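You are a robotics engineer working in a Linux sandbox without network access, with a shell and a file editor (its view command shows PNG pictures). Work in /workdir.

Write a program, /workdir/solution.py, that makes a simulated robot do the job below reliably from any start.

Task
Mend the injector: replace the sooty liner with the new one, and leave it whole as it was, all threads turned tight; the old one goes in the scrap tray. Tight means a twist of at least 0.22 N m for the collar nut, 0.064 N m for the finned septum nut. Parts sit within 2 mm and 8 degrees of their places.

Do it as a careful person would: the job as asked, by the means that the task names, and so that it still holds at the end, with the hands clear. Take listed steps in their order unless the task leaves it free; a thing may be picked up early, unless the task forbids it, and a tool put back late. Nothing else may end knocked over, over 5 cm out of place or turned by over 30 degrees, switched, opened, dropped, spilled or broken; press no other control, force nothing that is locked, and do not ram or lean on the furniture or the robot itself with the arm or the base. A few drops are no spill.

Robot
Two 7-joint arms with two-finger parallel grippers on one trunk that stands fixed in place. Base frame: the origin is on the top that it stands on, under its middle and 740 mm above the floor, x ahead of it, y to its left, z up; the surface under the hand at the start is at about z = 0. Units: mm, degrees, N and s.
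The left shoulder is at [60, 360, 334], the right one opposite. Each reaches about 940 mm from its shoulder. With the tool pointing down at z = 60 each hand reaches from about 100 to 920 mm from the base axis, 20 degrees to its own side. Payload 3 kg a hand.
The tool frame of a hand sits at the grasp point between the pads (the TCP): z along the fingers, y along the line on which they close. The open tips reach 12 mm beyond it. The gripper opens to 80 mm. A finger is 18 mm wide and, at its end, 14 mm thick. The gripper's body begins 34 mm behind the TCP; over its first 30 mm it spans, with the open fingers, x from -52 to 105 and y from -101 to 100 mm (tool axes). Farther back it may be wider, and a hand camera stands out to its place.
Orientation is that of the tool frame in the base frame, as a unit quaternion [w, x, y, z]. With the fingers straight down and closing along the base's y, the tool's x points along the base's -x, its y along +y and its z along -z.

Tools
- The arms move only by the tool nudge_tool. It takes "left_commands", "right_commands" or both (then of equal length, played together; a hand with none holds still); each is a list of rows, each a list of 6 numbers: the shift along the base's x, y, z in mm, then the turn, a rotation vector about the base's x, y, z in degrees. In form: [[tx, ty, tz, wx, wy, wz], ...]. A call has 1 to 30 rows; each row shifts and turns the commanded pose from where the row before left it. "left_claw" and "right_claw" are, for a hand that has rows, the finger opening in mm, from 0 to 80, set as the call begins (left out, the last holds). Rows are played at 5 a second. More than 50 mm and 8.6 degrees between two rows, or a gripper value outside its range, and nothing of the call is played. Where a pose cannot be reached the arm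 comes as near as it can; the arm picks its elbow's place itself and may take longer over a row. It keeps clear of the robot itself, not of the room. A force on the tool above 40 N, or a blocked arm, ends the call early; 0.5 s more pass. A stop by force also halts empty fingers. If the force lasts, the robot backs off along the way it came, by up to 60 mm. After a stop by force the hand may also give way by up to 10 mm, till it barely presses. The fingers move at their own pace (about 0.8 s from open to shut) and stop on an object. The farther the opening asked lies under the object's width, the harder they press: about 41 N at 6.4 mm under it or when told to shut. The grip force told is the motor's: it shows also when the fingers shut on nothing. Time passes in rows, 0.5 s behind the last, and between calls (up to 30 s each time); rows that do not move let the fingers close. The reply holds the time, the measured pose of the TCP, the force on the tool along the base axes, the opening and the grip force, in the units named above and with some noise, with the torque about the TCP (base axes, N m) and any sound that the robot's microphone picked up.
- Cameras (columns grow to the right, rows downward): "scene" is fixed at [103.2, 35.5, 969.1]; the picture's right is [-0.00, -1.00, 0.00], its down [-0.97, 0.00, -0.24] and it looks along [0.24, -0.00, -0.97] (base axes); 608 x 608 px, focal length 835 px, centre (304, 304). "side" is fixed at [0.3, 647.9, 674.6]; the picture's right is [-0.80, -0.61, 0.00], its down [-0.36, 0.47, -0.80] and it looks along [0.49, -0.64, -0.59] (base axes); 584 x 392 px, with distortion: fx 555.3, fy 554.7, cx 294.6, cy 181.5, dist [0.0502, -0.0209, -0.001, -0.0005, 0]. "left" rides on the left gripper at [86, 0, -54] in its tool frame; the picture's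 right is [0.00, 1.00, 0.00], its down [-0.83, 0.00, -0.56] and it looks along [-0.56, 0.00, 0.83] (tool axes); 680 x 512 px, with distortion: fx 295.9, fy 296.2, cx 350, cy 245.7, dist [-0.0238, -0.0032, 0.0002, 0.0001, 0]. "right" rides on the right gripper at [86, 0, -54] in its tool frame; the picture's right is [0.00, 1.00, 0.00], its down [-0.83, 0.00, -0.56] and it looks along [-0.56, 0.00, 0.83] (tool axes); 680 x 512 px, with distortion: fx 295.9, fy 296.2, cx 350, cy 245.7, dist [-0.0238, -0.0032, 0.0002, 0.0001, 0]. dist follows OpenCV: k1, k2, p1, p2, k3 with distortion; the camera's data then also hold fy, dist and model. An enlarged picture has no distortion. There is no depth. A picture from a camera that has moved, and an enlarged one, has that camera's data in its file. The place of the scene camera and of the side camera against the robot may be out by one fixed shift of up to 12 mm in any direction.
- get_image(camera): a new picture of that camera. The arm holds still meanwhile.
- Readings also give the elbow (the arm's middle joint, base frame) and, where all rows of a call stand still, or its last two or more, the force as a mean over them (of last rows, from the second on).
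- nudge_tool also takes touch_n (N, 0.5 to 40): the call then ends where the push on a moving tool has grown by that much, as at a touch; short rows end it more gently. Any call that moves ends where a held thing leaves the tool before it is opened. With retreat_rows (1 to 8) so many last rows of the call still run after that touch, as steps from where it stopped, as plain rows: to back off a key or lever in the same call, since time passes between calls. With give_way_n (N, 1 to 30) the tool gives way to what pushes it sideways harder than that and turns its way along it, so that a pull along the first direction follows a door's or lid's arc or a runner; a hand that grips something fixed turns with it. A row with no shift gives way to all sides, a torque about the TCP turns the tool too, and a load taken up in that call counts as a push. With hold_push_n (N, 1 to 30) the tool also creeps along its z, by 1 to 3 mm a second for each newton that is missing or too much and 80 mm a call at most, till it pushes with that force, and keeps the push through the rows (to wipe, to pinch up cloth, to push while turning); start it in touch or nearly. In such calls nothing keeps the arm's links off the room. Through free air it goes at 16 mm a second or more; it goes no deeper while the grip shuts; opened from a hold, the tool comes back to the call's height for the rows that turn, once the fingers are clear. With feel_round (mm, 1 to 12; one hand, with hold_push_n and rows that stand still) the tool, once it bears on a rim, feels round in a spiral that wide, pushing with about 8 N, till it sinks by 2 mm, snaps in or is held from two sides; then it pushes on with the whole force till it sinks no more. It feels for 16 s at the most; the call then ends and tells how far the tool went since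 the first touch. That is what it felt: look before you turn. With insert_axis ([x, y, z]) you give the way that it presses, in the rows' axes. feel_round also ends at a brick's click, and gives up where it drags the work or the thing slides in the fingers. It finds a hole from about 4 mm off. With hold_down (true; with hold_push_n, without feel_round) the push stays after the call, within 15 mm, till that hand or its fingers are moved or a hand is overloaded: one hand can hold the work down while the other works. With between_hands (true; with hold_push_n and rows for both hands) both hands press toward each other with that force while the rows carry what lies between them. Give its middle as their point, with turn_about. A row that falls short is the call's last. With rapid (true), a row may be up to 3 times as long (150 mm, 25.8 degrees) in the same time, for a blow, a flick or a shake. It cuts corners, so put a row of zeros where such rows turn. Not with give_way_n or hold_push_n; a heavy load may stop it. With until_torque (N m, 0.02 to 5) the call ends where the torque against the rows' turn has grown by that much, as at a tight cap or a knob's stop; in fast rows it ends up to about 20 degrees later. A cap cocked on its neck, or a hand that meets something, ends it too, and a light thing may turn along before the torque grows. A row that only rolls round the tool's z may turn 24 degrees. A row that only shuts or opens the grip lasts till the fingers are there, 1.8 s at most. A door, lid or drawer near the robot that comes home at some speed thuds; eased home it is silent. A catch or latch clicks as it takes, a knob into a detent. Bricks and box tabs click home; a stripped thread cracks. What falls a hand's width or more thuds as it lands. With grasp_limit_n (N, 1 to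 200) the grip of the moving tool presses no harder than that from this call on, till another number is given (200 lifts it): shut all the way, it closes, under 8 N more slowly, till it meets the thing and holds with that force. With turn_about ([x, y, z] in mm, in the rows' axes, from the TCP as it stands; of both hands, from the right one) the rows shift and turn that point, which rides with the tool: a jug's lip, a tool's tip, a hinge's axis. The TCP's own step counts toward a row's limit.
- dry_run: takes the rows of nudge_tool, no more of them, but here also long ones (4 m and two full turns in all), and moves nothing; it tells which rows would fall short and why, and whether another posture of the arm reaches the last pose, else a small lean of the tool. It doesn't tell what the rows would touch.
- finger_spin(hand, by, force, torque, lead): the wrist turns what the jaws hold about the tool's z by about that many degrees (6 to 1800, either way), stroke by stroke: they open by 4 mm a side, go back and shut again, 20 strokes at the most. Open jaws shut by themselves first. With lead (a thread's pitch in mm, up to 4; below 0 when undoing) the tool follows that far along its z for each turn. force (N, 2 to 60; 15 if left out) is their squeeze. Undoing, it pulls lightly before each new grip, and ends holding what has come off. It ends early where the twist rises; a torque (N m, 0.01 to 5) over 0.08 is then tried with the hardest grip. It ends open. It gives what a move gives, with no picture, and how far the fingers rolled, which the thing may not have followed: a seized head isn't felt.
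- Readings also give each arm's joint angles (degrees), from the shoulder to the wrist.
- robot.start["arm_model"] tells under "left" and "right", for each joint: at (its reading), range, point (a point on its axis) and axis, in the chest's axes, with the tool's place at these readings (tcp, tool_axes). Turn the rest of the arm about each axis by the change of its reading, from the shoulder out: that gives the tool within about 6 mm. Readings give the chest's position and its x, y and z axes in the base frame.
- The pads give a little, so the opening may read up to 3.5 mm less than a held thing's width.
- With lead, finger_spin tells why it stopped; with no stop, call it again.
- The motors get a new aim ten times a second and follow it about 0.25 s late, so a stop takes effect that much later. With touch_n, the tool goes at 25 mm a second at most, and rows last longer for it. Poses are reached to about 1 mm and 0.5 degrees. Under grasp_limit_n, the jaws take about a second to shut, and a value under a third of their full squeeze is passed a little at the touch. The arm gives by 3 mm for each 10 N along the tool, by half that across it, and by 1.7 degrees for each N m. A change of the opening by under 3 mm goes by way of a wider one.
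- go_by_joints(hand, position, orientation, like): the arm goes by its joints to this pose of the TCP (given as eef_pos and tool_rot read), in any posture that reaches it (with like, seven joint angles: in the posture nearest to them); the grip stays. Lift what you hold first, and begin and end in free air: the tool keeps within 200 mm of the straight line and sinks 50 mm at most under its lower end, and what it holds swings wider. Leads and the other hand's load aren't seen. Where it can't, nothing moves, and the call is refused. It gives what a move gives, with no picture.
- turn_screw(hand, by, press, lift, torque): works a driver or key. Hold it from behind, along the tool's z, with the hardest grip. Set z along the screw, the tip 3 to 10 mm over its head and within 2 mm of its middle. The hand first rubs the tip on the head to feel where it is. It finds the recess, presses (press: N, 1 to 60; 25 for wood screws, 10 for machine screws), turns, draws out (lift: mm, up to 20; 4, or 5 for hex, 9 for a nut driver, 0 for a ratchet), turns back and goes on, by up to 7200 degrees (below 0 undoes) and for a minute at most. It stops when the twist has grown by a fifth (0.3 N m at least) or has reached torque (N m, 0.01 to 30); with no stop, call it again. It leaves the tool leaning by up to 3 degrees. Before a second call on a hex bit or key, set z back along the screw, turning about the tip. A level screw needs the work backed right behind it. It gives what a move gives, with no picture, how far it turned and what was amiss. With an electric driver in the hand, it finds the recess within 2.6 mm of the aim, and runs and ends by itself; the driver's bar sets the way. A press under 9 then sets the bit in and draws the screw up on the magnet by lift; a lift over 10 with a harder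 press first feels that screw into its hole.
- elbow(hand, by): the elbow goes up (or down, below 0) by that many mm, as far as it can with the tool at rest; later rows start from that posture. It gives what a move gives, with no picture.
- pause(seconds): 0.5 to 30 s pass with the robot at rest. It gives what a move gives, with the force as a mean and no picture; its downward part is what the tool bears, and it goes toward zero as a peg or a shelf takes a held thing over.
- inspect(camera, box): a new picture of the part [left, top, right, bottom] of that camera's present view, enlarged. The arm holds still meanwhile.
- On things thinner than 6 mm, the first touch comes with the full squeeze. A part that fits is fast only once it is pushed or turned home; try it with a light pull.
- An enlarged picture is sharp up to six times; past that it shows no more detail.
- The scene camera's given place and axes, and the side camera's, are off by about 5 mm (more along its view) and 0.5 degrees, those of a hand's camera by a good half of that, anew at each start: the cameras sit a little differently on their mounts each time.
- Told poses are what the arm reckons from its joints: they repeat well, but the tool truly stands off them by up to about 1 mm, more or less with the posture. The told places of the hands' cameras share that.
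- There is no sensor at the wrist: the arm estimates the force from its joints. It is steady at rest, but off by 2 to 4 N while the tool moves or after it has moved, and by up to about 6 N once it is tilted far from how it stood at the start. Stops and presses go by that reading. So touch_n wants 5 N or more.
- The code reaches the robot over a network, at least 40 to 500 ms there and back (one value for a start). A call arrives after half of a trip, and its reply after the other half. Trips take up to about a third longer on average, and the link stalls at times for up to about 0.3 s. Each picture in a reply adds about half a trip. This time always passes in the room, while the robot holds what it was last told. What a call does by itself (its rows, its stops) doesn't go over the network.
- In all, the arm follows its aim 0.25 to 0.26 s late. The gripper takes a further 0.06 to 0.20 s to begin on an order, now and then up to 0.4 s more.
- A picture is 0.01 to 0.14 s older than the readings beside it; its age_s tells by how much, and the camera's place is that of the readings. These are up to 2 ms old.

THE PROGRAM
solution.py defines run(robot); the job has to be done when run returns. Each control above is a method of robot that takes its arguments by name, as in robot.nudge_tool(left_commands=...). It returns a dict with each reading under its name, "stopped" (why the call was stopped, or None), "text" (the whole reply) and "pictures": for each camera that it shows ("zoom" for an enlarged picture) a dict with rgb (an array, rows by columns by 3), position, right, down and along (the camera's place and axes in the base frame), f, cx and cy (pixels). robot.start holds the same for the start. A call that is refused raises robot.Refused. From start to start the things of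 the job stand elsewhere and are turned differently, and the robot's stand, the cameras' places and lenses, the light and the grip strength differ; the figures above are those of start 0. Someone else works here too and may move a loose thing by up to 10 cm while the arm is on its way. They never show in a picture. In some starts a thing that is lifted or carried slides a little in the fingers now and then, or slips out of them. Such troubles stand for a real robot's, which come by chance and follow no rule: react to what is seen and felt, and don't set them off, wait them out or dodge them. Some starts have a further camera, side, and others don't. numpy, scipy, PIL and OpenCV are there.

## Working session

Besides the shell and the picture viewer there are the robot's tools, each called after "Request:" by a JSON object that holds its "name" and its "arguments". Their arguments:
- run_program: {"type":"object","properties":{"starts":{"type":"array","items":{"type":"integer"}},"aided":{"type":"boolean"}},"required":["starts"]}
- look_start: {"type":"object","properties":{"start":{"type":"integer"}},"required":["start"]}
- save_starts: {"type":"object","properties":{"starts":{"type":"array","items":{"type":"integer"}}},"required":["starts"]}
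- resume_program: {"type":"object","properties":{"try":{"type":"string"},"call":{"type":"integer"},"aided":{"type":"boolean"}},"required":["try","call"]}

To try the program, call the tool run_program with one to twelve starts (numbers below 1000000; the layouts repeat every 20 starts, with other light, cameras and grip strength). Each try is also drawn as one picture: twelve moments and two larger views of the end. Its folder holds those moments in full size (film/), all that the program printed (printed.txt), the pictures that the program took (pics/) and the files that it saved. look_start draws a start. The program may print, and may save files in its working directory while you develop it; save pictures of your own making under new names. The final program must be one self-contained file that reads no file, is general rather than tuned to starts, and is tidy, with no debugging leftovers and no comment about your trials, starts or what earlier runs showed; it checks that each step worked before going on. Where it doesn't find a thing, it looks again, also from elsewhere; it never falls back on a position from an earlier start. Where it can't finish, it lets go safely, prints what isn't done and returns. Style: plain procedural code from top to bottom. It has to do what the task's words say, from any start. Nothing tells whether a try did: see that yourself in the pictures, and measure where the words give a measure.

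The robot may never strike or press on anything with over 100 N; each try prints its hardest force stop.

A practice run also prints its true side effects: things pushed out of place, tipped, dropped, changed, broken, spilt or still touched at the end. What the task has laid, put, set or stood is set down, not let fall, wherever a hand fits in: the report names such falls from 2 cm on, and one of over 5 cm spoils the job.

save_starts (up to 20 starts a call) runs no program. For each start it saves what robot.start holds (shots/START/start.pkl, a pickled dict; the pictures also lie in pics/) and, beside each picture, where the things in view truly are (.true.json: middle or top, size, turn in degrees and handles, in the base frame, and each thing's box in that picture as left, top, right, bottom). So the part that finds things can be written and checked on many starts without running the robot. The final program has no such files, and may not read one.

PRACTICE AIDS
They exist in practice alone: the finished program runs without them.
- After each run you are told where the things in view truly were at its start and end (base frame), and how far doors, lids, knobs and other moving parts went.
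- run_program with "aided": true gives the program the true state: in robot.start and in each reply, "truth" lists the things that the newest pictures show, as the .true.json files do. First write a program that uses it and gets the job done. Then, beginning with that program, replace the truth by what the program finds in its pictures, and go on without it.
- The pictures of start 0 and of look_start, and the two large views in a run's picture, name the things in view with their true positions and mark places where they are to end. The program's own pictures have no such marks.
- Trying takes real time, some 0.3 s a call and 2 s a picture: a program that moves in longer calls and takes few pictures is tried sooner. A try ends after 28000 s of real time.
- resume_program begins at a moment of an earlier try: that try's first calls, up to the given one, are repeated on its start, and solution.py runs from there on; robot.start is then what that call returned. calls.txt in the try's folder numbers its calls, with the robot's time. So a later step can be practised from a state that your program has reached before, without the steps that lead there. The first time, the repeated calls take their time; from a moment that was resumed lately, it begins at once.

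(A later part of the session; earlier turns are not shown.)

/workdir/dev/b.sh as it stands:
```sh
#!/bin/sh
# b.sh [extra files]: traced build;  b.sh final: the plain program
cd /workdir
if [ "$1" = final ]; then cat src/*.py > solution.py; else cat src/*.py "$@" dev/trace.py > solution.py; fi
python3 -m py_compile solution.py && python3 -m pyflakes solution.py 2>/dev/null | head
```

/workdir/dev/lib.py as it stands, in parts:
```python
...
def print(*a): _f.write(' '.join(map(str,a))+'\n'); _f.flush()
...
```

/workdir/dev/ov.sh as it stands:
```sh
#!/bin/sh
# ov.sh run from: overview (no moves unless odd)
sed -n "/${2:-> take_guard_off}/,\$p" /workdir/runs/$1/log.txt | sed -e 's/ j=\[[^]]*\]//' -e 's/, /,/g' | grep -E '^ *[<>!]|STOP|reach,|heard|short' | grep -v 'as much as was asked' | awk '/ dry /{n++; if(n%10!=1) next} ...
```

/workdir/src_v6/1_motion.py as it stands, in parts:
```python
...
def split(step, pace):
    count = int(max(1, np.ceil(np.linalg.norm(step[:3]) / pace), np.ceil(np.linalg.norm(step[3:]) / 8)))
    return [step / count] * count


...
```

Request:
{"name": "run_program", "arguments": {"starts": [583], "aided": true}}

```text
start 583: the program ran to its end; ended at 104 s after 85 calls; force stops 0; side effects: none; picture: runs/052_start583/film.png
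truly, at the start (base frame, mm): injector base middle [334.0, 61.0, 42.0], turned -94.0 degrees; liner middle [229.0, 225.0, 47.0], turned -90.0 degrees; finned septum nut middle [334.0, 61.0, 123.0], turned -94.0 degrees; heat guard middle [334.0, 61.0, 77.0], turned -94.0 degrees; scrap tray top [239.0, -138.0, 4.0], turned -121.0 degrees; green wipes box middle [530.0, 435.0, 40.0], turned -82.0 degrees; purple glove carton middle [530.0, -335.0, 35.0], turned -96.0 degrees; injector leaflet middle [520.0, 3.0, 133.0], turned -86.0 degrees
truly, at the end (base frame, mm): injector base middle [333.0, 60.0, 42.0], turned -94.0 degrees; liner middle [229.0, 225.0, 47.0], turned -90.0 degrees; collar nut middle [333.0, 60.0, 83.0], turned -94.0 degrees; finned septum nut middle [333.0, 60.0, 123.0], turned -94.0 degrees; heat guard middle [333.0, 60.0, 77.0], turned -71.0 degrees; scrap tray top [239.0, -138.0, 4.0], turned -121.0 degrees; green wipes box middle [530.0, 435.0, 40.0], turned -82.0 degrees; purple glove carton middle [530.0, -335.0, 35.0], turned -96.0 degrees; centrifuge stop key middle [402.0, 854.0, 166.0], slid to -0.0 (shut 0.0, open 2.0)
truly, parts that move: centrifuge stop key slides from 0 (shut) to 2 (open) mm: -0 at the start, -0 to -0 on the way, -0 at the end
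d=15 way 180
The injector is mended.
```

```bash
cd /workdir && python3 dev/rm.py '[take_guard_off,fit_guard,clear_hands]' 051_start583:36
```

```text
[(344.9, 77.3, 206.3)]
```

Request:
{"name": "resume_program", "arguments": {"try": "051_start583", "call": 36}}

```text
start 583: the program ran to its end; ended at 253 s after 168 calls; force stops 0; side effects: none; picture: runs/053_start583/film.png
truly, at the start (base frame, mm): injector base middle [334.0, 61.0, 42.0], turned -94.0 degrees; liner middle [229.0, 225.0, 47.0], turned -90.0 degrees; finned septum nut middle [334.0, 61.0, 123.0], turned -94.0 degrees; heat guard middle [334.0, 61.0, 77.0], turned -94.0 degrees; scrap tray top [239.0, -138.0, 4.0], turned -121.0 degrees; green wipes box middle [530.0, 435.0, 40.0], turned -82.0 degrees; purple glove carton middle [530.0, -335.0, 35.0], turned -96.0 degrees; injector leaflet middle [520.0, 3.0, 133.0], turned -86.0 degrees
truly, at the end (base frame, mm): injector base middle [334.0, 61.0, 42.0], turned -94.0 degrees; liner middle [229.0, 225.0, 47.0], turned -90.0 degrees; collar nut middle [334.0, 61.0, 83.0], turned -94.0 degrees; finned septum nut middle [334.0, 61.0, 123.0], turned -94.0 degrees; heat guard middle [334.0, 61.0, 77.0], turned 103.0 degrees; scrap tray top [239.0, -138.0, 4.0], turned -121.0 degrees; green wipes box middle [530.0, 435.0, 40.0], turned -82.0 degrees; purple glove carton middle [530.0, -335.0, 35.0], turned -96.0 degrees; centrifuge stop key middle [402.0, 854.0, 166.0], slid to -0.0 (shut 0.0, open 2.0)
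truly, parts that move: centrifuge stop key slides from 0 (shut) to 2 (open) mm: -0 at the start, -0 to -0 on the way, -0 at the end
The injector is mended.
```

```bash
cd /workdir && grep -n "reach\|stand_guard_up\|right_guard\| take\|set_down" runs/053_start583/log.txt | grep -v "every row" | cut -c1-200 | head -40; dev/b.sh; echo built
```

```text
1:> take_guard_off
17:   > stand_guard_up [364.0, 244.0]
37:    > right_guard [362.35, 238.95, 24.39, 251.89, 0.7] False
90:      > take [362.35, 238.95] 46.39 341.89 74 25
97:      < take = True
103:      > set_down [210.0, 60.0] 47.00 120.00 74 50
110:      < set_down = True
114:    < right_guard = True
134:    > right_guard [203.72, 68.84, 24.69, 30.03, -0.27] False
142:      > take [223.63, 80.36] 28.58 210.03 50 25
149:      < take = True
154:      > set_down [220.39, 66.0] 65 210 50 74
161:      < set_down = True
165:    < right_guard = True
172:   < stand_guard_up = (stands,[211.94, 61.27])
185:  > take [212.2, 61.53] 64 45.17 50 25
191:  < take = True
195:  > set_down [210.0, 60.0] 64 45.35 50 74
202:  < set_down = True
219:  > take [209.96, 59.08] 64 45.35 50 25
225:  < take = True
250:  > take [211.15, 56.24] 64 45.35 50 25
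257:  < take = False
281:  > take [186.03, -22.35] 64 45.35 50 25
287:  < take = True
built
```

Request:
{"name": "run_program", "arguments": {"starts": [712,713,714,715,716,717,718,719,720,721,722,723]}}

```text
start 712: the program ran to its end; ended at 360 s after 244 calls; force stops 0; side effects: none; picture: runs/054_start712/film.png
truly, at the start (base frame, mm): injector base middle [341.0, -44.0, 42.0], turned -97.0 degrees; liner middle [301.0, 110.0, 47.0], turned -89.0 degrees; collar nut middle [341.0, -44.0, 83.0], turned -97.0 degrees; finned septum nut middle [341.0, -44.0, 123.0], turned -97.0 degrees; heat guard middle [341.0, -44.0, 77.0], turned -97.0 degrees; scrap tray top [305.0, -269.0, 4.0], turned -81.0 degrees; injector leaflet middle [570.0, -112.0, 133.0], turned -93.0 degrees; purple glove carton middle [580.0, -435.0, 35.0], turned -96.0 degrees; green wipes box middle [580.0, 335.0, 40.0], turned -82.0 degrees; new liner stand middle [293.0, 110.0, 21.0], turned -89.0 degrees
truly, at the end (base frame, mm): injector base middle [341.0, -45.0, 42.0], turned -97.0 degrees; collar nut middle [341.0, -45.0, 83.0], turned -89.0 degrees; finned septum nut middle [341.0, -45.0, 123.0], turned -98.0 degrees; heat guard middle [341.0, -45.0, 77.0], turned -59.0 degrees; sooty liner middle [307.0, -270.0, 8.0], turned 8.0 degrees; scrap tray top [305.0, -270.0, 4.0], turned -81.0 degrees; purple glove carton middle [580.0, -435.0, 35.0], turned -96.0 degrees; centrifuge lid middle [598.0, 850.0, 328.0], turned to -0.0 degrees (shut 0.0, open 98.0); green wipes box middle [580.0, 335.0, 40.0], turned -82.0 degrees
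truly, parts that move: centrifuge lid turns from 0 (shut) to 98 (open) degrees: -0 at the start, -0 to -0 on the way, -0 at the end; white mailer right inner wall turns from 90 (shut) to 0 (open) degrees: 0 at the start, 0 to 0 on the way, 0 at the end
The injector is mended.

start 713: the program ran to its end; ended at 371 s after 246 calls; force stops 0; side effects: none; picture: runs/054_start713/film.png
truly, at the start (base frame, mm): injector base middle [206.0, -20.0, 42.0], turned -105.0 degrees; liner middle [248.0, 140.0, 47.0], turned -90.0 degrees; collar nut middle [206.0, -20.0, 83.0], turned -105.0 degrees; finned septum nut middle [206.0, -20.0, 123.0], turned -105.0 degrees; heat guard middle [206.0, -20.0, 77.0], turned -105.0 degrees; scrap tray top [249.0, -274.0, 4.0], turned -104.0 degrees; injector leaflet middle [493.0, -63.0, 133.0], turned -88.0 degrees; purple glove carton middle [530.0, -435.0, 35.0], turned -96.0 degrees; green wipes box middle [530.0, 335.0, 40.0], turned -82.0 degrees; scrap tray middle [249.0, -274.0, 11.0], turned -104.0 degrees
truly, at the end (base frame, mm): injector base middle [203.0, -26.0, 42.0], turned -109.0 degrees; liner middle [203.0, -26.0, 61.0], turned -137.0 degrees; collar nut middle [203.0, -26.0, 83.0], turned -114.0 degrees; finned septum nut middle [203.0, -25.0, 123.0], turned -111.0 degrees; heat guard middle [203.0, -26.0, 77.0], turned -109.0 degrees; sooty liner middle [248.0, -273.0, 8.0], turned -23.0 degrees; scrap tray top [248.0, -276.0, 4.0], turned -104.0 degrees; purple glove carton middle [530.0, -435.0, 35.0], turned -96.0 degrees; green wipes box middle [530.0, 335.0, 40.0], turned -82.0 degrees
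The injector is mended.

start 714: the program ran to its end; ended at 401 s after 246 calls; force stops 0; side effects: none; picture: runs/054_start714/film.png
truly, at the start (base frame, mm): injector base middle [244.0, 79.0, 42.0], turned -144.0 degrees; liner middle [298.0, 240.0, 47.0], turned -90.0 degrees; collar nut middle [244.0, 79.0, 83.0], turned -144.0 degrees; finned septum nut middle [244.0, 79.0, 123.0], turned -144.0 degrees; heat guard middle [244.0, 79.0, 77.0], turned -144.0 degrees; scrap tray top [304.0, -191.0, 4.0], turned -81.0 degrees; injector leaflet middle [542.0, 1.0, 133.0], turned -86.0 degrees; purple glove carton middle [580.0, -335.0, 35.0], turned -96.0 degrees; green wipes box middle [580.0, 435.0, 40.0], turned -82.0 degrees; scrap tray middle [304.0, -191.0, 11.0], turned -81.0 degrees; new liner stand middle [290.0, 240.0, 21.0], turned -90.0 degrees
truly, at the end (base frame, mm): injector base middle [243.0, 79.0, 42.0], turned -144.0 degrees; liner middle [243.0, 79.0, 61.0], turned -132.0 degrees; collar nut middle [243.0, 79.0, 83.0], turned -132.0 degrees; finned septum nut middle [243.0, 79.0, 123.0], turned -145.0 degrees; heat guard middle [243.0, 79.0, 77.0], turned -143.0 degrees; sooty liner middle [302.0, -188.0, 8.0], turned -170.0 degrees; scrap tray top [304.0, -193.0, 4.0], turned -82.0 degrees; green wipes box middle [580.0, 435.0, 40.0], turned -82.0 degrees; purple glove carton middle [580.0, -335.0, 35.0], turned -96.0 degrees
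The injector is mended.

start 715: the program ran to its end; ended at 589 s after 348 calls; force stops 0; side effects: none; picture: runs/054_start715/film.png
truly, at the start (base frame, mm): injector base middle [323.0, -70.0, 42.0], turned -99.0 degrees; liner middle [288.0, 123.0, 47.0], turned -79.0 degrees; collar nut middle [323.0, -70.0, 83.0], turned -99.0 degrees; finned septum nut middle [323.0, -70.0, 123.0], turned -99.0 degrees; heat guard middle [323.0, -70.0, 77.0], turned -99.0 degrees; scrap tray top [291.0, -289.0, 4.0], turned -73.0 degrees; injector leaflet middle [560.0, -93.0, 133.0], turned -94.0 degrees; purple glove carton middle [580.0, -435.0, 35.0], turned -96.0 degrees; scrap tray middle [291.0, -289.0, 11.0], turned -73.0 degrees; green wipes box middle [580.0, 335.0, 40.0], turned -82.0 degrees
truly, at the end (base frame, mm): injector base middle [323.0, -70.0, 42.0], turned -99.0 degrees; liner middle [323.0, -70.0, 61.0], turned -98.0 degrees; collar nut middle [323.0, -70.0, 83.0], turned -97.0 degrees; finned septum nut middle [322.0, -70.0, 123.0], turned -100.0 degrees; heat guard middle [323.0, -70.0, 77.0], turned -108.0 degrees; sooty liner middle [292.0, -287.0, 8.0], turned -6.0 degrees; scrap tray top [292.0, -292.0, 4.0], turned -73.0 degrees; purple glove carton middle [580.0, -435.0, 35.0], turned -96.0 degrees; green wipes box middle [580.0, 335.0, 40.0], turned -82.0 degrees
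The injector is mended.

start 716: the program ran to its end; ended at 388 s after 257 calls; force stops 0; side effects: none; picture: runs/054_start716/film.png
truly, at the start (base frame, mm): injector base middle [181.0, 70.0, 42.0], turned -95.0 degrees; liner middle [148.0, 222.0, 47.0], turned -103.0 degrees; collar nut middle [181.0, 70.0, 83.0], turned -95.0 degrees; finned septum nut middle [181.0, 70.0, 123.0], turned -95.0 degrees; heat guard middle [181.0, 70.0, 77.0], turned -95.0 degrees; scrap tray top [127.0, -110.0, 4.0], turned -88.0 degrees; green wipes box middle [430.0, 435.0, 40.0], turned -82.0 degrees; injector leaflet middle [405.0, 26.0, 133.0], turned -94.0 degrees; purple glove carton middle [430.0, -335.0, 35.0], turned -96.0 degrees
truly, at the end (base frame, mm): injector base middle [181.0, 69.0, 42.0], turned -97.0 degrees; liner middle [181.0, 69.0, 61.0], turned -137.0 degrees; collar nut middle [181.0, 69.0, 83.0], turned -99.0 degrees; finned septum nut middle [182.0, 69.0, 123.0], turned -97.0 degrees; heat guard middle [181.0, 69.0, 77.0], turned -95.0 degrees; sooty liner middle [128.0, -116.0, 8.0], turned 12.0 degrees; scrap tray top [127.0, -112.0, 4.0], turned -88.0 degrees; green wipes box middle [430.0, 435.0, 40.0], turned -82.0 degrees; purple glove carton middle [430.0, -335.0, 35.0], turned -96.0 degrees
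The injector is mended.

start 717: the program ran to its end; ended at 385 s after 246 calls; force stops 0; side effects: none; picture: runs/054_start717/film.png
truly, at the start (base frame, mm): injector base middle [330.0, 76.0, 42.0], turned -133.0 degrees; liner middle [299.0, 273.0, 47.0], turned -79.0 degrees; injector head middle [330.0, 76.0, 102.0], turned -133.0 degrees; collar nut middle [330.0, 76.0, 83.0], turned -133.0 degrees; finned septum nut middle [330.0, 76.0, 123.0], turned -133.0 degrees; heat guard middle [330.0, 76.0, 77.0], turned -133.0 degrees; scrap tray top [297.0, -117.0, 4.0], turned -100.0 degrees; purple glove carton middle [580.0, -285.0, 35.0], turned -96.0 degrees; injector leaflet middle [563.0, 153.0, 133.0], turned -93.0 degrees; green wipes box middle [580.0, 485.0, 40.0], turned -82.0 degrees; new liner stand middle [291.0, 271.0, 21.0], turned -79.0 degrees; scrap tray middle [297.0, -117.0, 11.0], turned -100.0 degrees
truly, at the end (base frame, mm): injector base middle [329.0, 75.0, 42.0], turned -135.0 degrees; liner middle [329.0, 75.0, 61.0], turned -135.0 degrees; injector head middle [329.0, 75.0, 102.0], turned -136.0 degrees; collar nut middle [329.0, 75.0, 83.0], turned -118.0 degrees; finned septum nut middle [329.0, 75.0, 123.0], turned -136.0 degrees; heat guard middle [329.0, 75.0, 77.0], turned -135.0 degrees; sooty liner middle [298.0, -114.0, 8.0], turned 174.0 degrees; scrap tray top [297.0, -120.0, 4.0], turned -100.0 degrees; green wipes box middle [580.0, 485.0, 40.0], turned -82.0 degrees; purple glove carton middle [580.0, -285.0, 35.0], turned -96.0 degrees
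The injector is mended.

start 718: the program ran to its end; ended at 370 s after 244 calls; force stops 0; side effects: none; picture: runs/054_start718/film.png
truly, at the start (base frame, mm): injector base middle [208.0, 62.0, 42.0], turned -47.0 degrees; liner middle [340.0, 230.0, 47.0], turned -91.0 degrees; collar nut middle [208.0, 62.0, 83.0], turned -47.0 degrees; finned septum nut middle [208.0, 62.0, 123.0], turned -47.0 degrees; heat guard middle [208.0, 62.0, 77.0], turned -47.0 degrees; scrap tray top [356.0, -148.0, 4.0], turned -70.0 degrees; green wipes box middle [630.0, 435.0, 40.0], turned -82.0 degrees; purple glove carton middle [630.0, -335.0, 35.0], turned -96.0 degrees; new liner stand middle [332.0, 230.0, 21.0], turned -91.0 degrees; injector leaflet middle [624.0, -5.0, 133.0], turned -90.0 degrees; scrap tray middle [356.0, -148.0, 11.0], turned -70.0 degrees
truly, at the end (base frame, mm): injector base middle [208.0, 61.0, 42.0], turned -47.0 degrees; liner middle [208.0, 61.0, 61.0], turned -86.0 degrees; collar nut middle [208.0, 61.0, 83.0], turned -51.0 degrees; finned septum nut middle [207.0, 61.0, 123.0], turned -48.0 degrees; heat guard middle [208.0, 61.0, 77.0], turned -48.0 degrees; sooty liner middle [354.0, -144.0, 8.0], turned 18.0 degrees; scrap tray top [357.0, -151.0, 4.0], turned -70.0 degrees; purple glove carton middle [630.0, -335.0, 35.0], turned -96.0 degrees; green wipes box middle [630.0, 435.0, 40.0], turned -82.0 degrees
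The injector is mended.

start 719: the program ran to its end; ended at 441 s after 244 calls; force stops 0; side effects: none; picture: runs/054_start719/film.png
truly, at the start (base frame, mm): injector base middle [380.0, 42.0, 42.0], turned -94.0 degrees; liner middle [331.0, 214.0, 47.0], turned -89.0 degrees; collar nut middle [380.0, 42.0, 83.0], turned -94.0 degrees; finned septum nut middle [380.0, 42.0, 123.0], turned -94.0 degrees; heat guard middle [380.0, 42.0, 77.0], turned -94.0 degrees; scrap tray top [305.0, -124.0, 4.0], turned -109.0 degrees; purple glove carton middle [630.0, -335.0, 35.0], turned -96.0 degrees; injector leaflet middle [600.0, 63.0, 133.0], turned -84.0 degrees; green wipes box middle [630.0, 435.0, 40.0], turned -82.0 degrees; new liner stand middle [323.0, 214.0, 21.0], turned -89.0 degrees
truly, at the end (base frame, mm): injector base middle [380.0, 42.0, 42.0], turned -95.0 degrees; liner middle [380.0, 42.0, 61.0], turned -104.0 degrees; collar nut middle [380.0, 42.0, 83.0], turned -87.0 degrees; finned septum nut middle [380.0, 43.0, 123.0], turned -96.0 degrees; heat guard middle [380.0, 42.0, 77.0], turned -94.0 degrees; sooty liner middle [309.0, -121.0, 8.0], turned -21.0 degrees; scrap tray top [303.0, -127.0, 4.0], turned -109.0 degrees; purple glove carton middle [630.0, -335.0, 35.0], turned -96.0 degrees; green wipes box middle [630.0, 435.0, 40.0], turned -82.0 degrees
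The injector is mended.

start 720: the program ran to its end; ended at 387 s after 244 calls; force stops 0; side effects: none; picture: runs/054_start720/film.png
truly, at the start (base frame, mm): injector base middle [385.0, 112.0, 42.0], turned -110.0 degrees; liner middle [348.0, 290.0, 47.0], turned -90.0 degrees; injector head middle [385.0, 112.0, 102.0], turned -110.0 degrees; collar nut middle [385.0, 112.0, 83.0], turned -110.0 degrees; finned septum nut middle [385.0, 112.0, 123.0], turned -110.0 degrees; heat guard middle [385.0, 112.0, 77.0], turned -110.0 degrees; scrap tray top [327.0, -129.0, 4.0], turned -74.0 degrees; injector leaflet middle [601.0, 98.0, 133.0], turned -83.0 degrees; purple glove carton middle [630.0, -285.0, 35.0], turned -96.0 degrees; green wipes box middle [630.0, 485.0, 40.0], turned -82.0 degrees; scrap tray middle [327.0, -129.0, 11.0], turned -74.0 degrees; new liner stand middle [340.0, 290.0, 21.0], turned -90.0 degrees
truly, at the end (base frame, mm): injector base middle [385.0, 111.0, 42.0], turned -110.0 degrees; liner middle [385.0, 111.0, 61.0], turned -101.0 degrees; injector head middle [385.0, 110.0, 102.0], turned -111.0 degrees; collar nut middle [385.0, 111.0, 83.0], turned -107.0 degrees; finned septum nut middle [385.0, 110.0, 123.0], turned -111.0 degrees; heat guard middle [385.0, 111.0, 77.0], turned -110.0 degrees; sooty liner middle [326.0, -126.0, 8.0], turned -134.0 degrees; scrap tray top [329.0, -132.0, 4.0], turned -73.0 degrees; green wipes box middle [630.0, 485.0, 40.0], turned -82.0 degrees
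The injector is mended.

start 721: the program ran to its end; ended at 409 s after 244 calls; force stops 0; side effects: none; picture: runs/054_start721/film.png
truly, at the start (base frame, mm): injector base middle [240.0, 44.0, 42.0], turned -70.0 degrees; liner middle [332.0, 220.0, 47.0], turned -88.0 degrees; collar nut middle [240.0, 44.0, 83.0], turned -70.0 degrees; finned septum nut middle [240.0, 44.0, 123.0], turned -70.0 degrees; heat guard middle [240.0, 44.0, 77.0], turned -70.0 degrees; scrap tray top [322.0, -175.0, 4.0], turned -122.0 degrees; purple glove carton middle [630.0, -335.0, 35.0], turned -96.0 degrees; injector leaflet middle [593.0, 50.0, 133.0], turned -101.0 degrees; green wipes box middle [630.0, 435.0, 40.0], turned -82.0 degrees; scrap tray middle [322.0, -175.0, 11.0], turned -122.0 degrees; new liner stand middle [324.0, 220.0, 21.0], turned -88.0 degrees
truly, at the end (base frame, mm): injector base middle [241.0, 42.0, 42.0], turned -71.0 degrees; collar nut middle [241.0, 42.0, 83.0], turned -61.0 degrees; finned septum nut middle [242.0, 41.0, 123.0], turned -72.0 degrees; heat guard middle [241.0, 42.0, 77.0], turned -69.0 degrees; sooty liner middle [323.0, -173.0, 8.0], turned -33.0 degrees; scrap tray top [321.0, -177.0, 4.0], turned -122.0 degrees; purple glove carton middle [630.0, -335.0, 35.0], turned -96.0 degrees; green wipes box middle [630.0, 435.0, 40.0], turned -82.0 degrees
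The injector is mended.

start 722: the program ran to its end; ended at 438 s after 244 calls; force stops 0; side effects: none; picture: runs/054_start722/film.png
truly, at the start (base frame, mm): injector base middle [276.0, 74.0, 42.0], turned -116.0 degrees; liner middle [294.0, 261.0, 47.0], turned -77.0 degrees; collar nut middle [276.0, 74.0, 83.0], turned -116.0 degrees; finned septum nut middle [276.0, 74.0, 123.0], turned -116.0 degrees; heat guard middle [276.0, 74.0, 77.0], turned -116.0 degrees; scrap tray top [266.0, -115.0, 4.0], turned -101.0 degrees; injector leaflet middle [571.0, 119.0, 133.0], turned -88.0 degrees; purple glove carton middle [580.0, -285.0, 35.0], turned -96.0 degrees; green wipes box middle [580.0, 485.0, 40.0], turned -82.0 degrees
truly, at the end (base frame, mm): injector base middle [276.0, 74.0, 42.0], turned -117.0 degrees; liner middle [275.0, 74.0, 61.0], turned -82.0 degrees; collar nut middle [276.0, 74.0, 83.0], turned -110.0 degrees; finned septum nut middle [275.0, 74.0, 123.0], turned -117.0 degrees; heat guard middle [276.0, 74.0, 77.0], turned -117.0 degrees; sooty liner middle [267.0, -111.0, 8.0], turned -21.0 degrees; scrap tray top [266.0, -116.0, 4.0], turned -101.0 degrees; green wipes box middle [580.0, 485.0, 40.0], turned -82.0 degrees; purple glove carton middle [580.0, -285.0, 35.0], turned -96.0 degrees
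The injector is mended.

start 723: the program ran to its end; ended at 392 s after 244 calls; force stops 0; side effects: none; picture: runs/054_start723/film.png
truly, at the start (base frame, mm): injector base middle [334.0, 61.0, 42.0], turned -94.0 degrees; liner middle [229.0, 225.0, 47.0], turned -90.0 degrees; collar nut middle [334.0, 61.0, 83.0], turned -94.0 degrees; finned septum nut middle [334.0, 61.0, 123.0], turned -94.0 degrees; heat guard middle [334.0, 61.0, 77.0], turned -94.0 degrees; scrap tray top [239.0, -138.0, 4.0], turned -121.0 degrees; green wipes box middle [530.0, 435.0, 40.0], turned -82.0 degrees; injector leaflet middle [520.0, 3.0, 133.0], turned -86.0 degrees; purple glove carton middle [530.0, -335.0, 35.0], turned -96.0 degrees; new liner stand middle [221.0, 224.0, 21.0], turned -90.0 degrees
truly, at the end (base frame, mm): injector base middle [334.0, 60.0, 42.0], turned -94.0 degrees; liner middle [334.0, 60.0, 61.0], turned -108.0 degrees; collar nut middle [334.0, 60.0, 83.0], turned -87.0 degrees; finned septum nut middle [334.0, 60.0, 123.0], turned -95.0 degrees; heat guard middle [334.0, 60.0, 77.0], turned -94.0 degrees; sooty liner middle [242.0, -135.0, 8.0], turned -34.0 degrees; scrap tray top [237.0, -141.0, 4.0], turned -121.0 degrees; green wipes box middle [530.0, 435.0, 40.0], turned -82.0 degrees; purple glove carton middle [530.0, -335.0, 35.0], turned -96.0 degrees
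The injector is mended.
```

```bash
cd /workdir && sed -n 225,290p runs/053_start583/log.txt | cut -c1-190; echo ------; grep -n "find_opening view guard\|set_down \[\|> take \[" runs/054_start712/log.txt | cut -c1-150; echo -----; N=130 dev/ov.sh 054_start715 | grep -v "best_grip" | head -120
```

```text
  < take = True
  #149 t=187.1 r [0.0, 0.0, 151.8, 0.0] -> p=[210.7, 59.0, 141.0] y=45.4 j=[35, 4, 35, 148, -4, 29, 28] F=[-2.5, 0.1, -0.2] Tz=-0.17 o=2.3 g=0.0 STOP:row 7 (right hand): the held thing left 
 < fetch = False
 #150 t=188.7 r [0.0, 0.0, 0.0, 0.0]{'claw': 80} -> p=[210.9, 58.8, 140.8] y=45.4 j=[35, 4, 35, 148, -4, 29, 28] F=[-2.0, 0.6, 0.1] Tz=0.01 o=79.6 g=0.0  
 #151 t=189.7 r [0.0, 0.0, 50.2, 0.0] -> p=[210.6, 58.4, 190.4] y=45.4 j=[35, -5, 36, 147, 6, 37, 21] F=[-0.9, 0.4, -0.8] Tz=-0.05 o=79.6 g=0.1  
 #152 t=191.3 r [138.8, 25.7, 0.6, 11.5] -> p=[350.9, 84.3, 191.2] y=57.1 j=[28, 10, 29, 130, -7, 42, 5] F=[-1.3, -0.4, -0.2] Tz=-0.12 o=79.6 g=0.1  
 #153 pic17 right [0, 0, 680, 512]
 < find_plate view injector [333.0, 59.0] 150 = ([333.0, 60.0],86.00)
 #154 pic18 right [263, 134, 449, 274]
 < find_opening view nut [333.0, 60.0] 131 15 = [333.34, 59.68]
 #155 pic19 right [0, 0, 680, 512]
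 < guard_shows view [333.34, 59.68] = False
 > fetch guard 216
  > find_parked guard
   #156 t=193.4 r [-126.9, -11.0, 0.0, -11.8]{'claw': 80} -> p=[222.6, 73.1, 190.9] y=45.0 j=[34, -2, 35, 144, 1, 37, 24] F=[0.6, 0.3, -0.4] Tz=0.1 o=79.6 g=0.1  
   #157 t=194.2 r [1.4, 0.2, -25.9, 0.3]{'claw': 80} -> p=[224.4, 73.4, 164.6] y=45.5 j=[34, 3, 35, 144, -3, 34, 26] F=[-0.6, -0.7, -0.1] Tz=0.01 o=79.6 g=0.0  
   #158 pic20 right [0, 0, 680, 512]
   < find_opening view guard [209.96, 59.08] 74 130 = [210.98, 56.56]
   #159 t=195.2 r [0.6, -2.6, -25.6, -0.2] -> p=[224.2, 71.0, 140.2] y=45.1 j=[34, 7, 34, 145, -8, 30, 30] F=[-0.8, 0.1, -0.1] Tz=0.01 o=79.6 g=0.1  
   #160 pic21 right [179, 89, 521, 347]
   < find_opening view guard [210.98, 56.56] 74 25 = [211.15, 56.24]
  < find_parked = [211.15, 56.24]
  > choose_approach [211.15, 56.24] 64 140.20 45.35 arr (0)
   #161 dry every row is in reach
  < choose_approach = (45.35,0)
  > take [211.15, 56.24] 64 45.35 50 25
   #162 t=196.9 r [-13.1, -14.8, 0.0, 0.2]{'claw': 70} -> p=[212.1, 56.4, 139.5] y=45.5 j=[34, 4, 35, 148, -5, 29, 28] F=[-0.1, 0.6, -0.8] Tz=0.0 o=70.6 g=0.1  
   #163 t=200.4 r [-1.0, -0.2, -69.5, -0.2]{'touch_n': 6} -> p=[210.5, 56.1, 70.0] y=45.5 j=[40, 17, 26, 147, -23, 19, 41] F=[0.3, 0.3, 0.5] Tz=0.01 o=70.6 g=0.0  
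   #164 t=201.4 r [0.6, 0.1, -4.0, -0.2]{'touch_n': 6} -> p=[211.4, 56.3, 65.2] y=45.0 j=[41, 18, 25, 147, -24, 19, 42] F=[0.5, 0.1, 0.2] Tz=0.03 o=70.6 g=0.0  
   #165 t=202.2 r [-0.3, -0.1, -1.2, 0.3]{'touch_n': 6} -> p=[211.1, 56.3, 64.4] y=45.4 j=[41, 18, 25, 147, -24, 18, 42] F=[-0.1, -0.2, 0.2] Tz=-0.02 o=70.6 g=0.1  
   #166 t=204.8 r [0.0, 0.0, 0.0, 0.0]{'grasp_limit_n': 25, 'claw': 0} -> p=[211.1, 56.2, 64.2] y=45.4 j=[41, 18, 25, 147, -24, 18, 42] F=[-0.1, 0.1, -0.3] Tz=0.08 o=0.0 g=0.1  
   #167 t=206.4 r [0.0, 0.0, 0.0, 0.0]{'claw': 70} -> p=[211.1, 56.2, 64.2] y=45.4 j=[41, 18, 25, 147, -24, 18, 42] F=[-0.3, 0.0, -0.4] Tz=0.06 o=70.6 g=0.1  
  < take = False
 < fetch = False
 #168 t=207.4 r [0.0, 0.0, 0.0, 0.0]{'claw': 80} -> p=[211.1, 56.2, 64.2] y=45.4 j=[41, 18, 25, 147, -24, 18, 42] F=[-0.2, 0.1, -0.2] Tz=0.08 o=80.0 g=0.1  
 #169 t=208.8 r [0.0, 0.0, 126.8, 0.0] -> p=[210.7, 56.3, 190.7] y=45.4 j=[34, -6, 37, 148, 6, 37, 20] F=[-1.5, -0.9, -0.7] Tz=-0.12 o=80.0 g=0.0  
 #170 t=210.4 r [138.6, 28.9, 0.3, 11.6] -> p=[349.3, 85.1, 191.2] y=57.2 j=[27, 10, 30, 130, -8, 42, 5] F=[-0.9, -0.2, -1.1] Tz=0.02 o=80.0 g=0.1  
 #171 pic22 right [0, 0, 680, 512]
 < find_plate view injector [333.0, 60.0] 150 = ([333.0, 60.0],86.00)
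 #172 pic23 right [260, 134, 445, 274]
 < find_opening view nut [333.0, 60.0] 131 15 = [333.26, 59.88]
 #173 pic24 right [0, 0, 680, 512]
 < guard_shows view [333.26, 59.88] = False
 > fetch guard 216
  > find_parked guard
   #174 t=212.6 r [-124.1, -14.6, 0.0, -11.9]{'claw': 80} -> p=[225.0, 70.0, 191.9] y=45.0 j=[33, -2, 36, 144, 3, 37, 22] F=[0.2, 0.8, -1.8] Tz=-0.06 o=80.0 g=0.1  
   #175 t=213.4 r [0.2, 0.5, -26.9, 0.3]{'claw': 80} -> p=[225.5, 71.2, 165.2] y=45.0 j=[33, 2, 36, 144, -3, 34, 26] F=[-1.6, -0.1, 0.0] Tz=0.01 o=80.0 g=0.0  
   #176 pic25 right [0, 0, 680, 512]
   < find_opening view guard [211.15, 56.24] 74 130 = [186.07, -22.02]
   #177 t=214.8 r [-25.4, -79.0, -0.2, 0.3] -> p=[200.4, -7.9, 164.5] y=45.5 j=[36, -12, 35, 160, 14, 31, 13] F=[-0.2, 0.3, -1.4] Tz=-0.07 o=80.0 g=0.0  
   #178 pic26 right [202, 82, 502, 308]
   < find_opening view guard [186.07, -22.02] 74 25 = [186.03, -22.35]
  < find_parked = [186.03, -22.35]
  > choose_approach [186.03, -22.35] 64 164.50 45.35 arr (0)
   #179 dry every row is in reach
  < choose_approach = (45.35,0)
  > take [186.03, -22.35] 64 45.35 50 25
   #180 t=216.5 r [-14.4, -14.4, 0.0, -0.2]{'claw': 70} -> p=[185.3, -22.3, 164.6] y=45.6 j=[38, -16, 35, 162, 17, 32, 12] F=[0.1, 0.8, -1.2] Tz=-0.04 o=70.6 g=0.1  
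   #181 t=221.0 r [0.7, -0.0, -94.6, -0.3]{'touch_n': 6} -> p=[185.4, -22.2, 69.8] y=45.3 j=[34, 8, 30, 162, -20, 12, 39] F=[-0.2, 0.2, 1.5] Tz=0.08 o=70.6 g=0.1  
   #182 t=221.8 r [0.6, -0.1, -3.8, 0.1]{'touch_n': 6} -> p=[186.5, -22.5, 65.9] y=45.2 j=[35, 9, 28, 162, -23, 11, 40] F=[-1.2, -0.8, 0.8] Tz=0.12 o=70.6 g=0.1  
   #183 t=222.7 r [-0.5, 0.2, -1.9, 0.2]{'touch_n': 6} -> p=[185.2, -22.1, 63.6] y=45.2 j=[36, 10, 28, 161, -24, 12, 42] F=[-0.9, -0.6, 0.3] Tz=-0.08 o=70.6 g=0.1  
   #184 t=224.2 r [0.0, 0.0, 0.0, 0.0]{'grasp_limit_n': 25, 'claw': 0} -> p=[185.6, -22.0, 63.7] y=45.2 j=[36, 10, 28, 161, -24, 12, 42] F=[-1.2, -0.6, 0.3] Tz=0.01 o=50.3 g=25.3  
  < take = True
  #185 t=227.1 r [0.0, 0.0, 152.3, 0.0] -> p=[185.8, -22.5, 215.4] y=45.3 j=[39, -26, 33, 160, 20, 43, 10] F=[-1.1, -0.9, -1.3] Tz=-0.12 o=50.3 g=24.9  
 < fetch = True
 > put_guard_on
------
49: > take [341.21, -45.43] 104 48.20 50 25
58:  > set_down [220.0, -20.0] 64 39.80 50 74
128: > take [341.07, -45.43] 126 48.22 30 20
138:  > set_down [400.0, 80.0] 46 27.31 30 51
155: > take [341.59, -45.76] 99 48.14 6.30 14
192:  > take [301.76, 108.46] 85.50 63.81 6.30 16
240:  > take [400.43, 79.67] 46 27.31 30 20
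335:   < find_opening view guard [219.1, -20.5] 74 130 = [232.1, -40.15]
338:   < find_opening view guard [232.1, -40.15] 74 25 = [232.3, -40.37]
343:  > take [232.3, -40.37] 64 39.80 50 25
-----
> take_guard_off
 < find_plate view injector [323.0,-65.0] 150 = ([323.0,-69.0],82.00)
 < find_opening view nut [323.0,-69.0] 131 15 = [323.04,-69.06]
 > choose_spot guard
 < choose_spot = ([220.0,0.0],91.04)
 < guard_shows view [323.04,-69.06] = True
 > take [323.04,-69.06] 104 47.88 50 25
  #32 t=41.7 r [0.0,0.0,0.0,0.0]{'grasp_limit_n': 25,'claw': 0} -> p=[322.9,-69.7,103.3] y=48.1 F=[0.3,-0.6,2.2] Tz=0.13 o=50.4 g=23.0  ['heard: pop']
 < take = True
 > park guard [220.0,0.0] 91.04
  > set_down [220.0,0.0] 64 91.04 50 74
  < set_down = True
 < park = True
> take_head_off
 < find_plate view injector [323.0,-69.0] 150 = ([323.0,-70.0],81.00)
 < find_opening view nut [323.0,-70.0] 131 15 = [322.98,-69.48]
 > feel_nut [322.98,-69.48] 47.85
 < feel_nut = 96.80
 > stroke 47.85 -70 -30 45 33
 > stroke 47.85 -72 166 16 33
 > stroke 47.85 -72 166 16 33
 > stroke 47.85 -72 166 16 33
 > stroke 47.85 -72 166 16 33
 > stroke 47.85 -72 166 16 33
 > stroke 47.85 -72 166 16 33
 < find_plate view injector [323.0,-70.0] 150 = ([323.0,-69.0],81.00)
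 < find_opening view nut [323.0,-69.0] 131 15 = [323.04,-69.06]
 > choose_spot head
 < choose_spot = ([410.0,50.0],24.51)
 > take [323.04,-69.06] 126 47.88 30 20
 < take = True
 > park head [410.0,50.0] 24.51
  > set_down [410.0,50.0] 46 24.51 30 51
  < set_down = True
 < park = True
> scrap_old_liner
 < find_plate view injector [323.0,-69.0] 150 = ([325.0,-67.0],81.00)
 < find_patch view arr [325.0,-67.0] 99 15 (15,90) = [322.92,-69.21]
 > take [322.92,-69.21] 99 47.88 6.30 14
 < take = True
 > lay_in_tray
  < find_plate view tray [289.41,-288.31] 150 = ([291.41,-288.31],107.00)
 < lay_in_tray = True
 > in_tray
  < find_rod view [291.41,-288.31] 50 7 = (0.28,[291.41,-286.31],87.00)
 < in_tray = True
> fit_new_liner
 > fetch_new_liner
  > choose_approach [282.41,124.69] 83.50 139.50 65.35 arr (0,-12,15,-22)
  < choose_approach = (65.35,0)
  < find_plate view stand [282.41,124.69] 150 = ([280.41,122.69],101.00)
  < find_patch view arr [280.41,122.69] 79.50 20 (6,80) = [286.99,121.42]
  < find_band view [280.41,122.69] 86.50 20 = [288.14,123.61]
  > take [288.14,123.61] 85.50 65.35 6.30 16
  < take = True
 < fetch_new_liner = True
 > put_liner_in
  < find_plate view injector [325.0,-67.0] 150 = ([324.0,-67.0],81.00)
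  > liner_in_hand
   < hanging_tip view = (0.55,76.20)
  < liner_in_hand = [-0.26,0.55,76.59]
  < find_opening view bore [324.0,-67.0] 84 15 = [322.55,-69.41]
  > enter [322.79,-69.97] 47.98 160.59 8
  < enter = True
 < find_plate view injector [324.0,-67.0] 150 = ([325.0,-67.0],81.00)
 < find_patch view arr [325.0,-67.0] 93 8 (6,80) = [321.05,-71.36]
 < find_band view [325.0,-67.0] 100 8 = [322.72,-69.53]
> fit_head
 > fetch head 181
  > find_parked head
   < find_patch view arr [410.2,49.8] 46 130 (350,1500) = [409.55,50.4]
   < find_opening view nut [409.55,50.4] 51 25 = [410.08,50.35]
  < find_parked = [410.08,50.35]
  > choose_approach [410.08,50.35] 46 116.90 24.51 arr (0)
  < choose_approach = (24.51,0)
  > take [410.08,50.35] 46 24.51 30 20
  < take = True
 < fetch = True
 > put_head_on
  < find_plate view injector [325.0,-67.0] 150 = ([324.0,-67.0],81.00)
  < find_patch view arr [324.0,-67.0] 93 15 (6,80) = [320.91,-71.28]
  < find_band view [324.0,-67.0] 100 15 = [322.56,-69.44]
  > enter [322.56,-69.44] 47.88 146 13
  < enter = True
 < find_plate view injector [324.0,-67.0] 150 = ([323.0,-69.0],82.00)
 < find_opening view nut [323.0,-69.0] 131 15 = [322.44,-69.58]
 > seat_keys [322.44,-69.58] 47.90
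  > feel_nut [322.44,-69.58] 47.90
  < feel_nut = 96.90
> tighten_collar
 > stroke 47.90 160 -70 12 33 1
 > stroke 47.90 160 -70 12 33 1
 > stroke 47.90 160 -70 12 33 0
 > stroke 47.90 160 -70 12 33 0
 > spun_tight 47.90 540 26 0.28 1.30
  #201 t=348.9 r [0,0,0,0]{'hand': 'right','by': 540,'force': 26,'torque': 0.3,'lead': 1.3} -> p=[322.6,-69.6,98.3] y=106.1 F=[-0.4,0.2,1.2] Tz=0.05 o=51.6 g=0.1 STOP:t t
 < spun_tight = True
 > stroke 47.90 20 -5 30 33
> tighten_septum_nut
 > spun_tight 47.90 720 8 0.08 1.00
  #208 t=369.4 r [0,0,0,0]{'hand': 'right','by': 720,'force': 8,'torque': 0.1,'lead': 1.0} -> p=[322.8,-68.9,125.8] y=66.8 F=[-0.2,-0.7,0.9] Tz=0.06 o=45.6 g=0.2 STOP:t t
 < spun_tight = True
 > stroke 47.90 20 -10 13 30
> fit_guard
 > fetch guard 216
  > find_parked guard
   < find_opening view guard [219.8,-0.5] 74 130 = [220.27,0.09]
   < find_opening view guard [220.27,0.09] 74 25 = [220.37,0.07]
  < find_parked = [220.37,0.07]
  > choose_approach [220.37,0.07] 64 138.70 91.04 arr (0)
  < choose_approach = (91.04,0)
  > take [220.37,0.07] 64 91.04 50 25
  < take = True
  #225 t=393.9 r [0.0,0.0,152.4,0.0] -> p=[220.1,-0.2,180.5] y=91.5 F=[0.1,1.1,1.8] Tz=0.23 o=8.8 g=0.1 STOP:row 10 (right hand): the held thing left the tool; the comman
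 < fetch = False
 < find_plate view injector [323.0,-69.0] 150 = ([323.0,-70.0],82.00)
 < find_opening view nut [323.0,-70.0] 131 15 = [321.98,-69.75]
 < guard_shows view [321.98,-69.75] = False
 > fetch guard 216
  > find_parked guard
```

```bash
cd /workdir && for d in runs/*/; do f=$d/log.txt; [ -f $f ] || continue; grep -q "left the tool\|held thing left" $f || continue; python3 - "$f" <<'E'
import sys,re
step=None; out=[]; last=None
for l in open(sys.argv[1]):
    if l.startswith('> '): step=l.split()[1]
    m=re.search(r'> take \S+ \S+ (.*)',l)
    if m: last=m[1].split()[-2]
    if 'held thing left' in l:
        out.append((step,last,re.search(r'#\d+ t=\S+',l)[0],re.search(r'p=\[.*?\]',l)[0]))
print(sys.argv[1].split('/')[1],out)
E
done; ls runs | cut -d_ -f1 | uniq -c | awk '{printf "%s:%s ",$2,$1}'
```

```text
014_start1 [('take_guard_off', '50', '#37 t=44.6', 'p=[387.9, 48.4, 216.6]')]
019_start216 [('take_guard_off', '50', '#33 t=34.9', 'p=[180.2, 69.8, 196.6]')]
021_start302 [('take', '50', '#32 t=42.4', 'p=[276.0, 75.1, 206.7]')]
021_start304 [('take', '50', '#32 t=40.8', 'p=[350.0, -14.1, 182.9]')]
022_start403 [('fit_guard', '50', '#219 t=404.6', 'p=[221.0, 68.1, 185.9]')]
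022_start407 [('fit_guard', '50', '#219 t=333.0', 'p=[189.9, 109.7, 162.1]')]
022_start416 [('take_guard_off', '50', '#35 t=52.3', 'p=[239.5, -69.4, 99.1]')]
022_start419 [('take_guard_off', '50', '#33 t=43.4', 'p=[379.7, 43.2, 205.6]')]
030_start528 [('take_guard_off', '50', '#108 t=163.2', 'p=[440.0, 17.3, 215.9]'), ('take_guard_off', '50', '#157 t=246.8', 'p=[418.7, 101.5, 207.5]')]
030_start530 [('fit_guard', '50', '#96 t=125.0', 'p=[199.6, 19.0, 134.6]')]
045_start544 [('fit_guard', '50', '#75 t=99.8', 'p=[218.9, -20.6, 158.0]')]
045_start547 [('take', '50', '#32 t=38.8', 'p=[328.4, 115.5, 207.3]'), ('take_guard_off', '50', '#48 t=62.5', 'p=[327.8, 116.3, 179.6]')]
045_start558 [('take_guard_off', '74', '#95 t=110.8', 'p=[505.3, 128.3, 140.5]'), ('take_guard_off', '50', '#160 t=207.1', 'p=[344.5, 75.7, 152.6]')]
048_start702 [('fit_guard', '50', '#225 t=361.7', 'p=[379.9, 21.0, 143.8]')]
051_start580 [('take_guard_off', '50', '#212 t=222.7', 'p=[250.0, 37.1, 176.9]'), ('take_guard_off', '74', '#284 t=277.5', 'p=[385.0, -34.4, 140.7]'), ('take_guard_off', '50', '#349 t=372.1', 'p=[232.1, 79.0, 173.8]'), ('take_guard_off', '50', '#386 t=414.6', 'p=[164.3, 128.5, 176.7]')]
051_start589 [('take', '50', '#32 t=35.4', 'p=[319.9, 96.6, 207.5]')]
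051_start593 [('take_guard_off', '50', '#164 t=236.1', 'p=[312.0, -113.6, 140.8]')]
053_start583 [('fit_guard', '50', '#149 t=187.1', 'p=[210.7, 59.0, 141.0]')]
054_start715 [('fit_guard', '50', '#225 t=393.9', 'p=[220.1, -0.2, 180.5]')]
002:1 003:1 004:1 005:1 006:1 007:1 008:1 009:1 010:1 011:6 012:12 013:4 014:4 015:1 016:1 017:12 018:1 019:12 020:1 021:12 022:12 023:1 024:1 025:1 026:1 027:1 028:1 029:12 030:12 031:1 032:1 033:1 034:1 035:1 036:1 037:1 038:12 039:1 040:1 041:1 042:1 043:1 044:1 045:12 046:12 047:12 048:12 049:1 050:1 051:12 052:1 053:1 054:12 Traceback (most recent call last):
  File "<stdin>", line 8, in <module>
TypeError: 'NoneType' object is not subscriptable
Traceback (most recent call last):
  File "<stdin>", line 8, in <module>
TypeError: 'NoneType' object is not subscriptable
```

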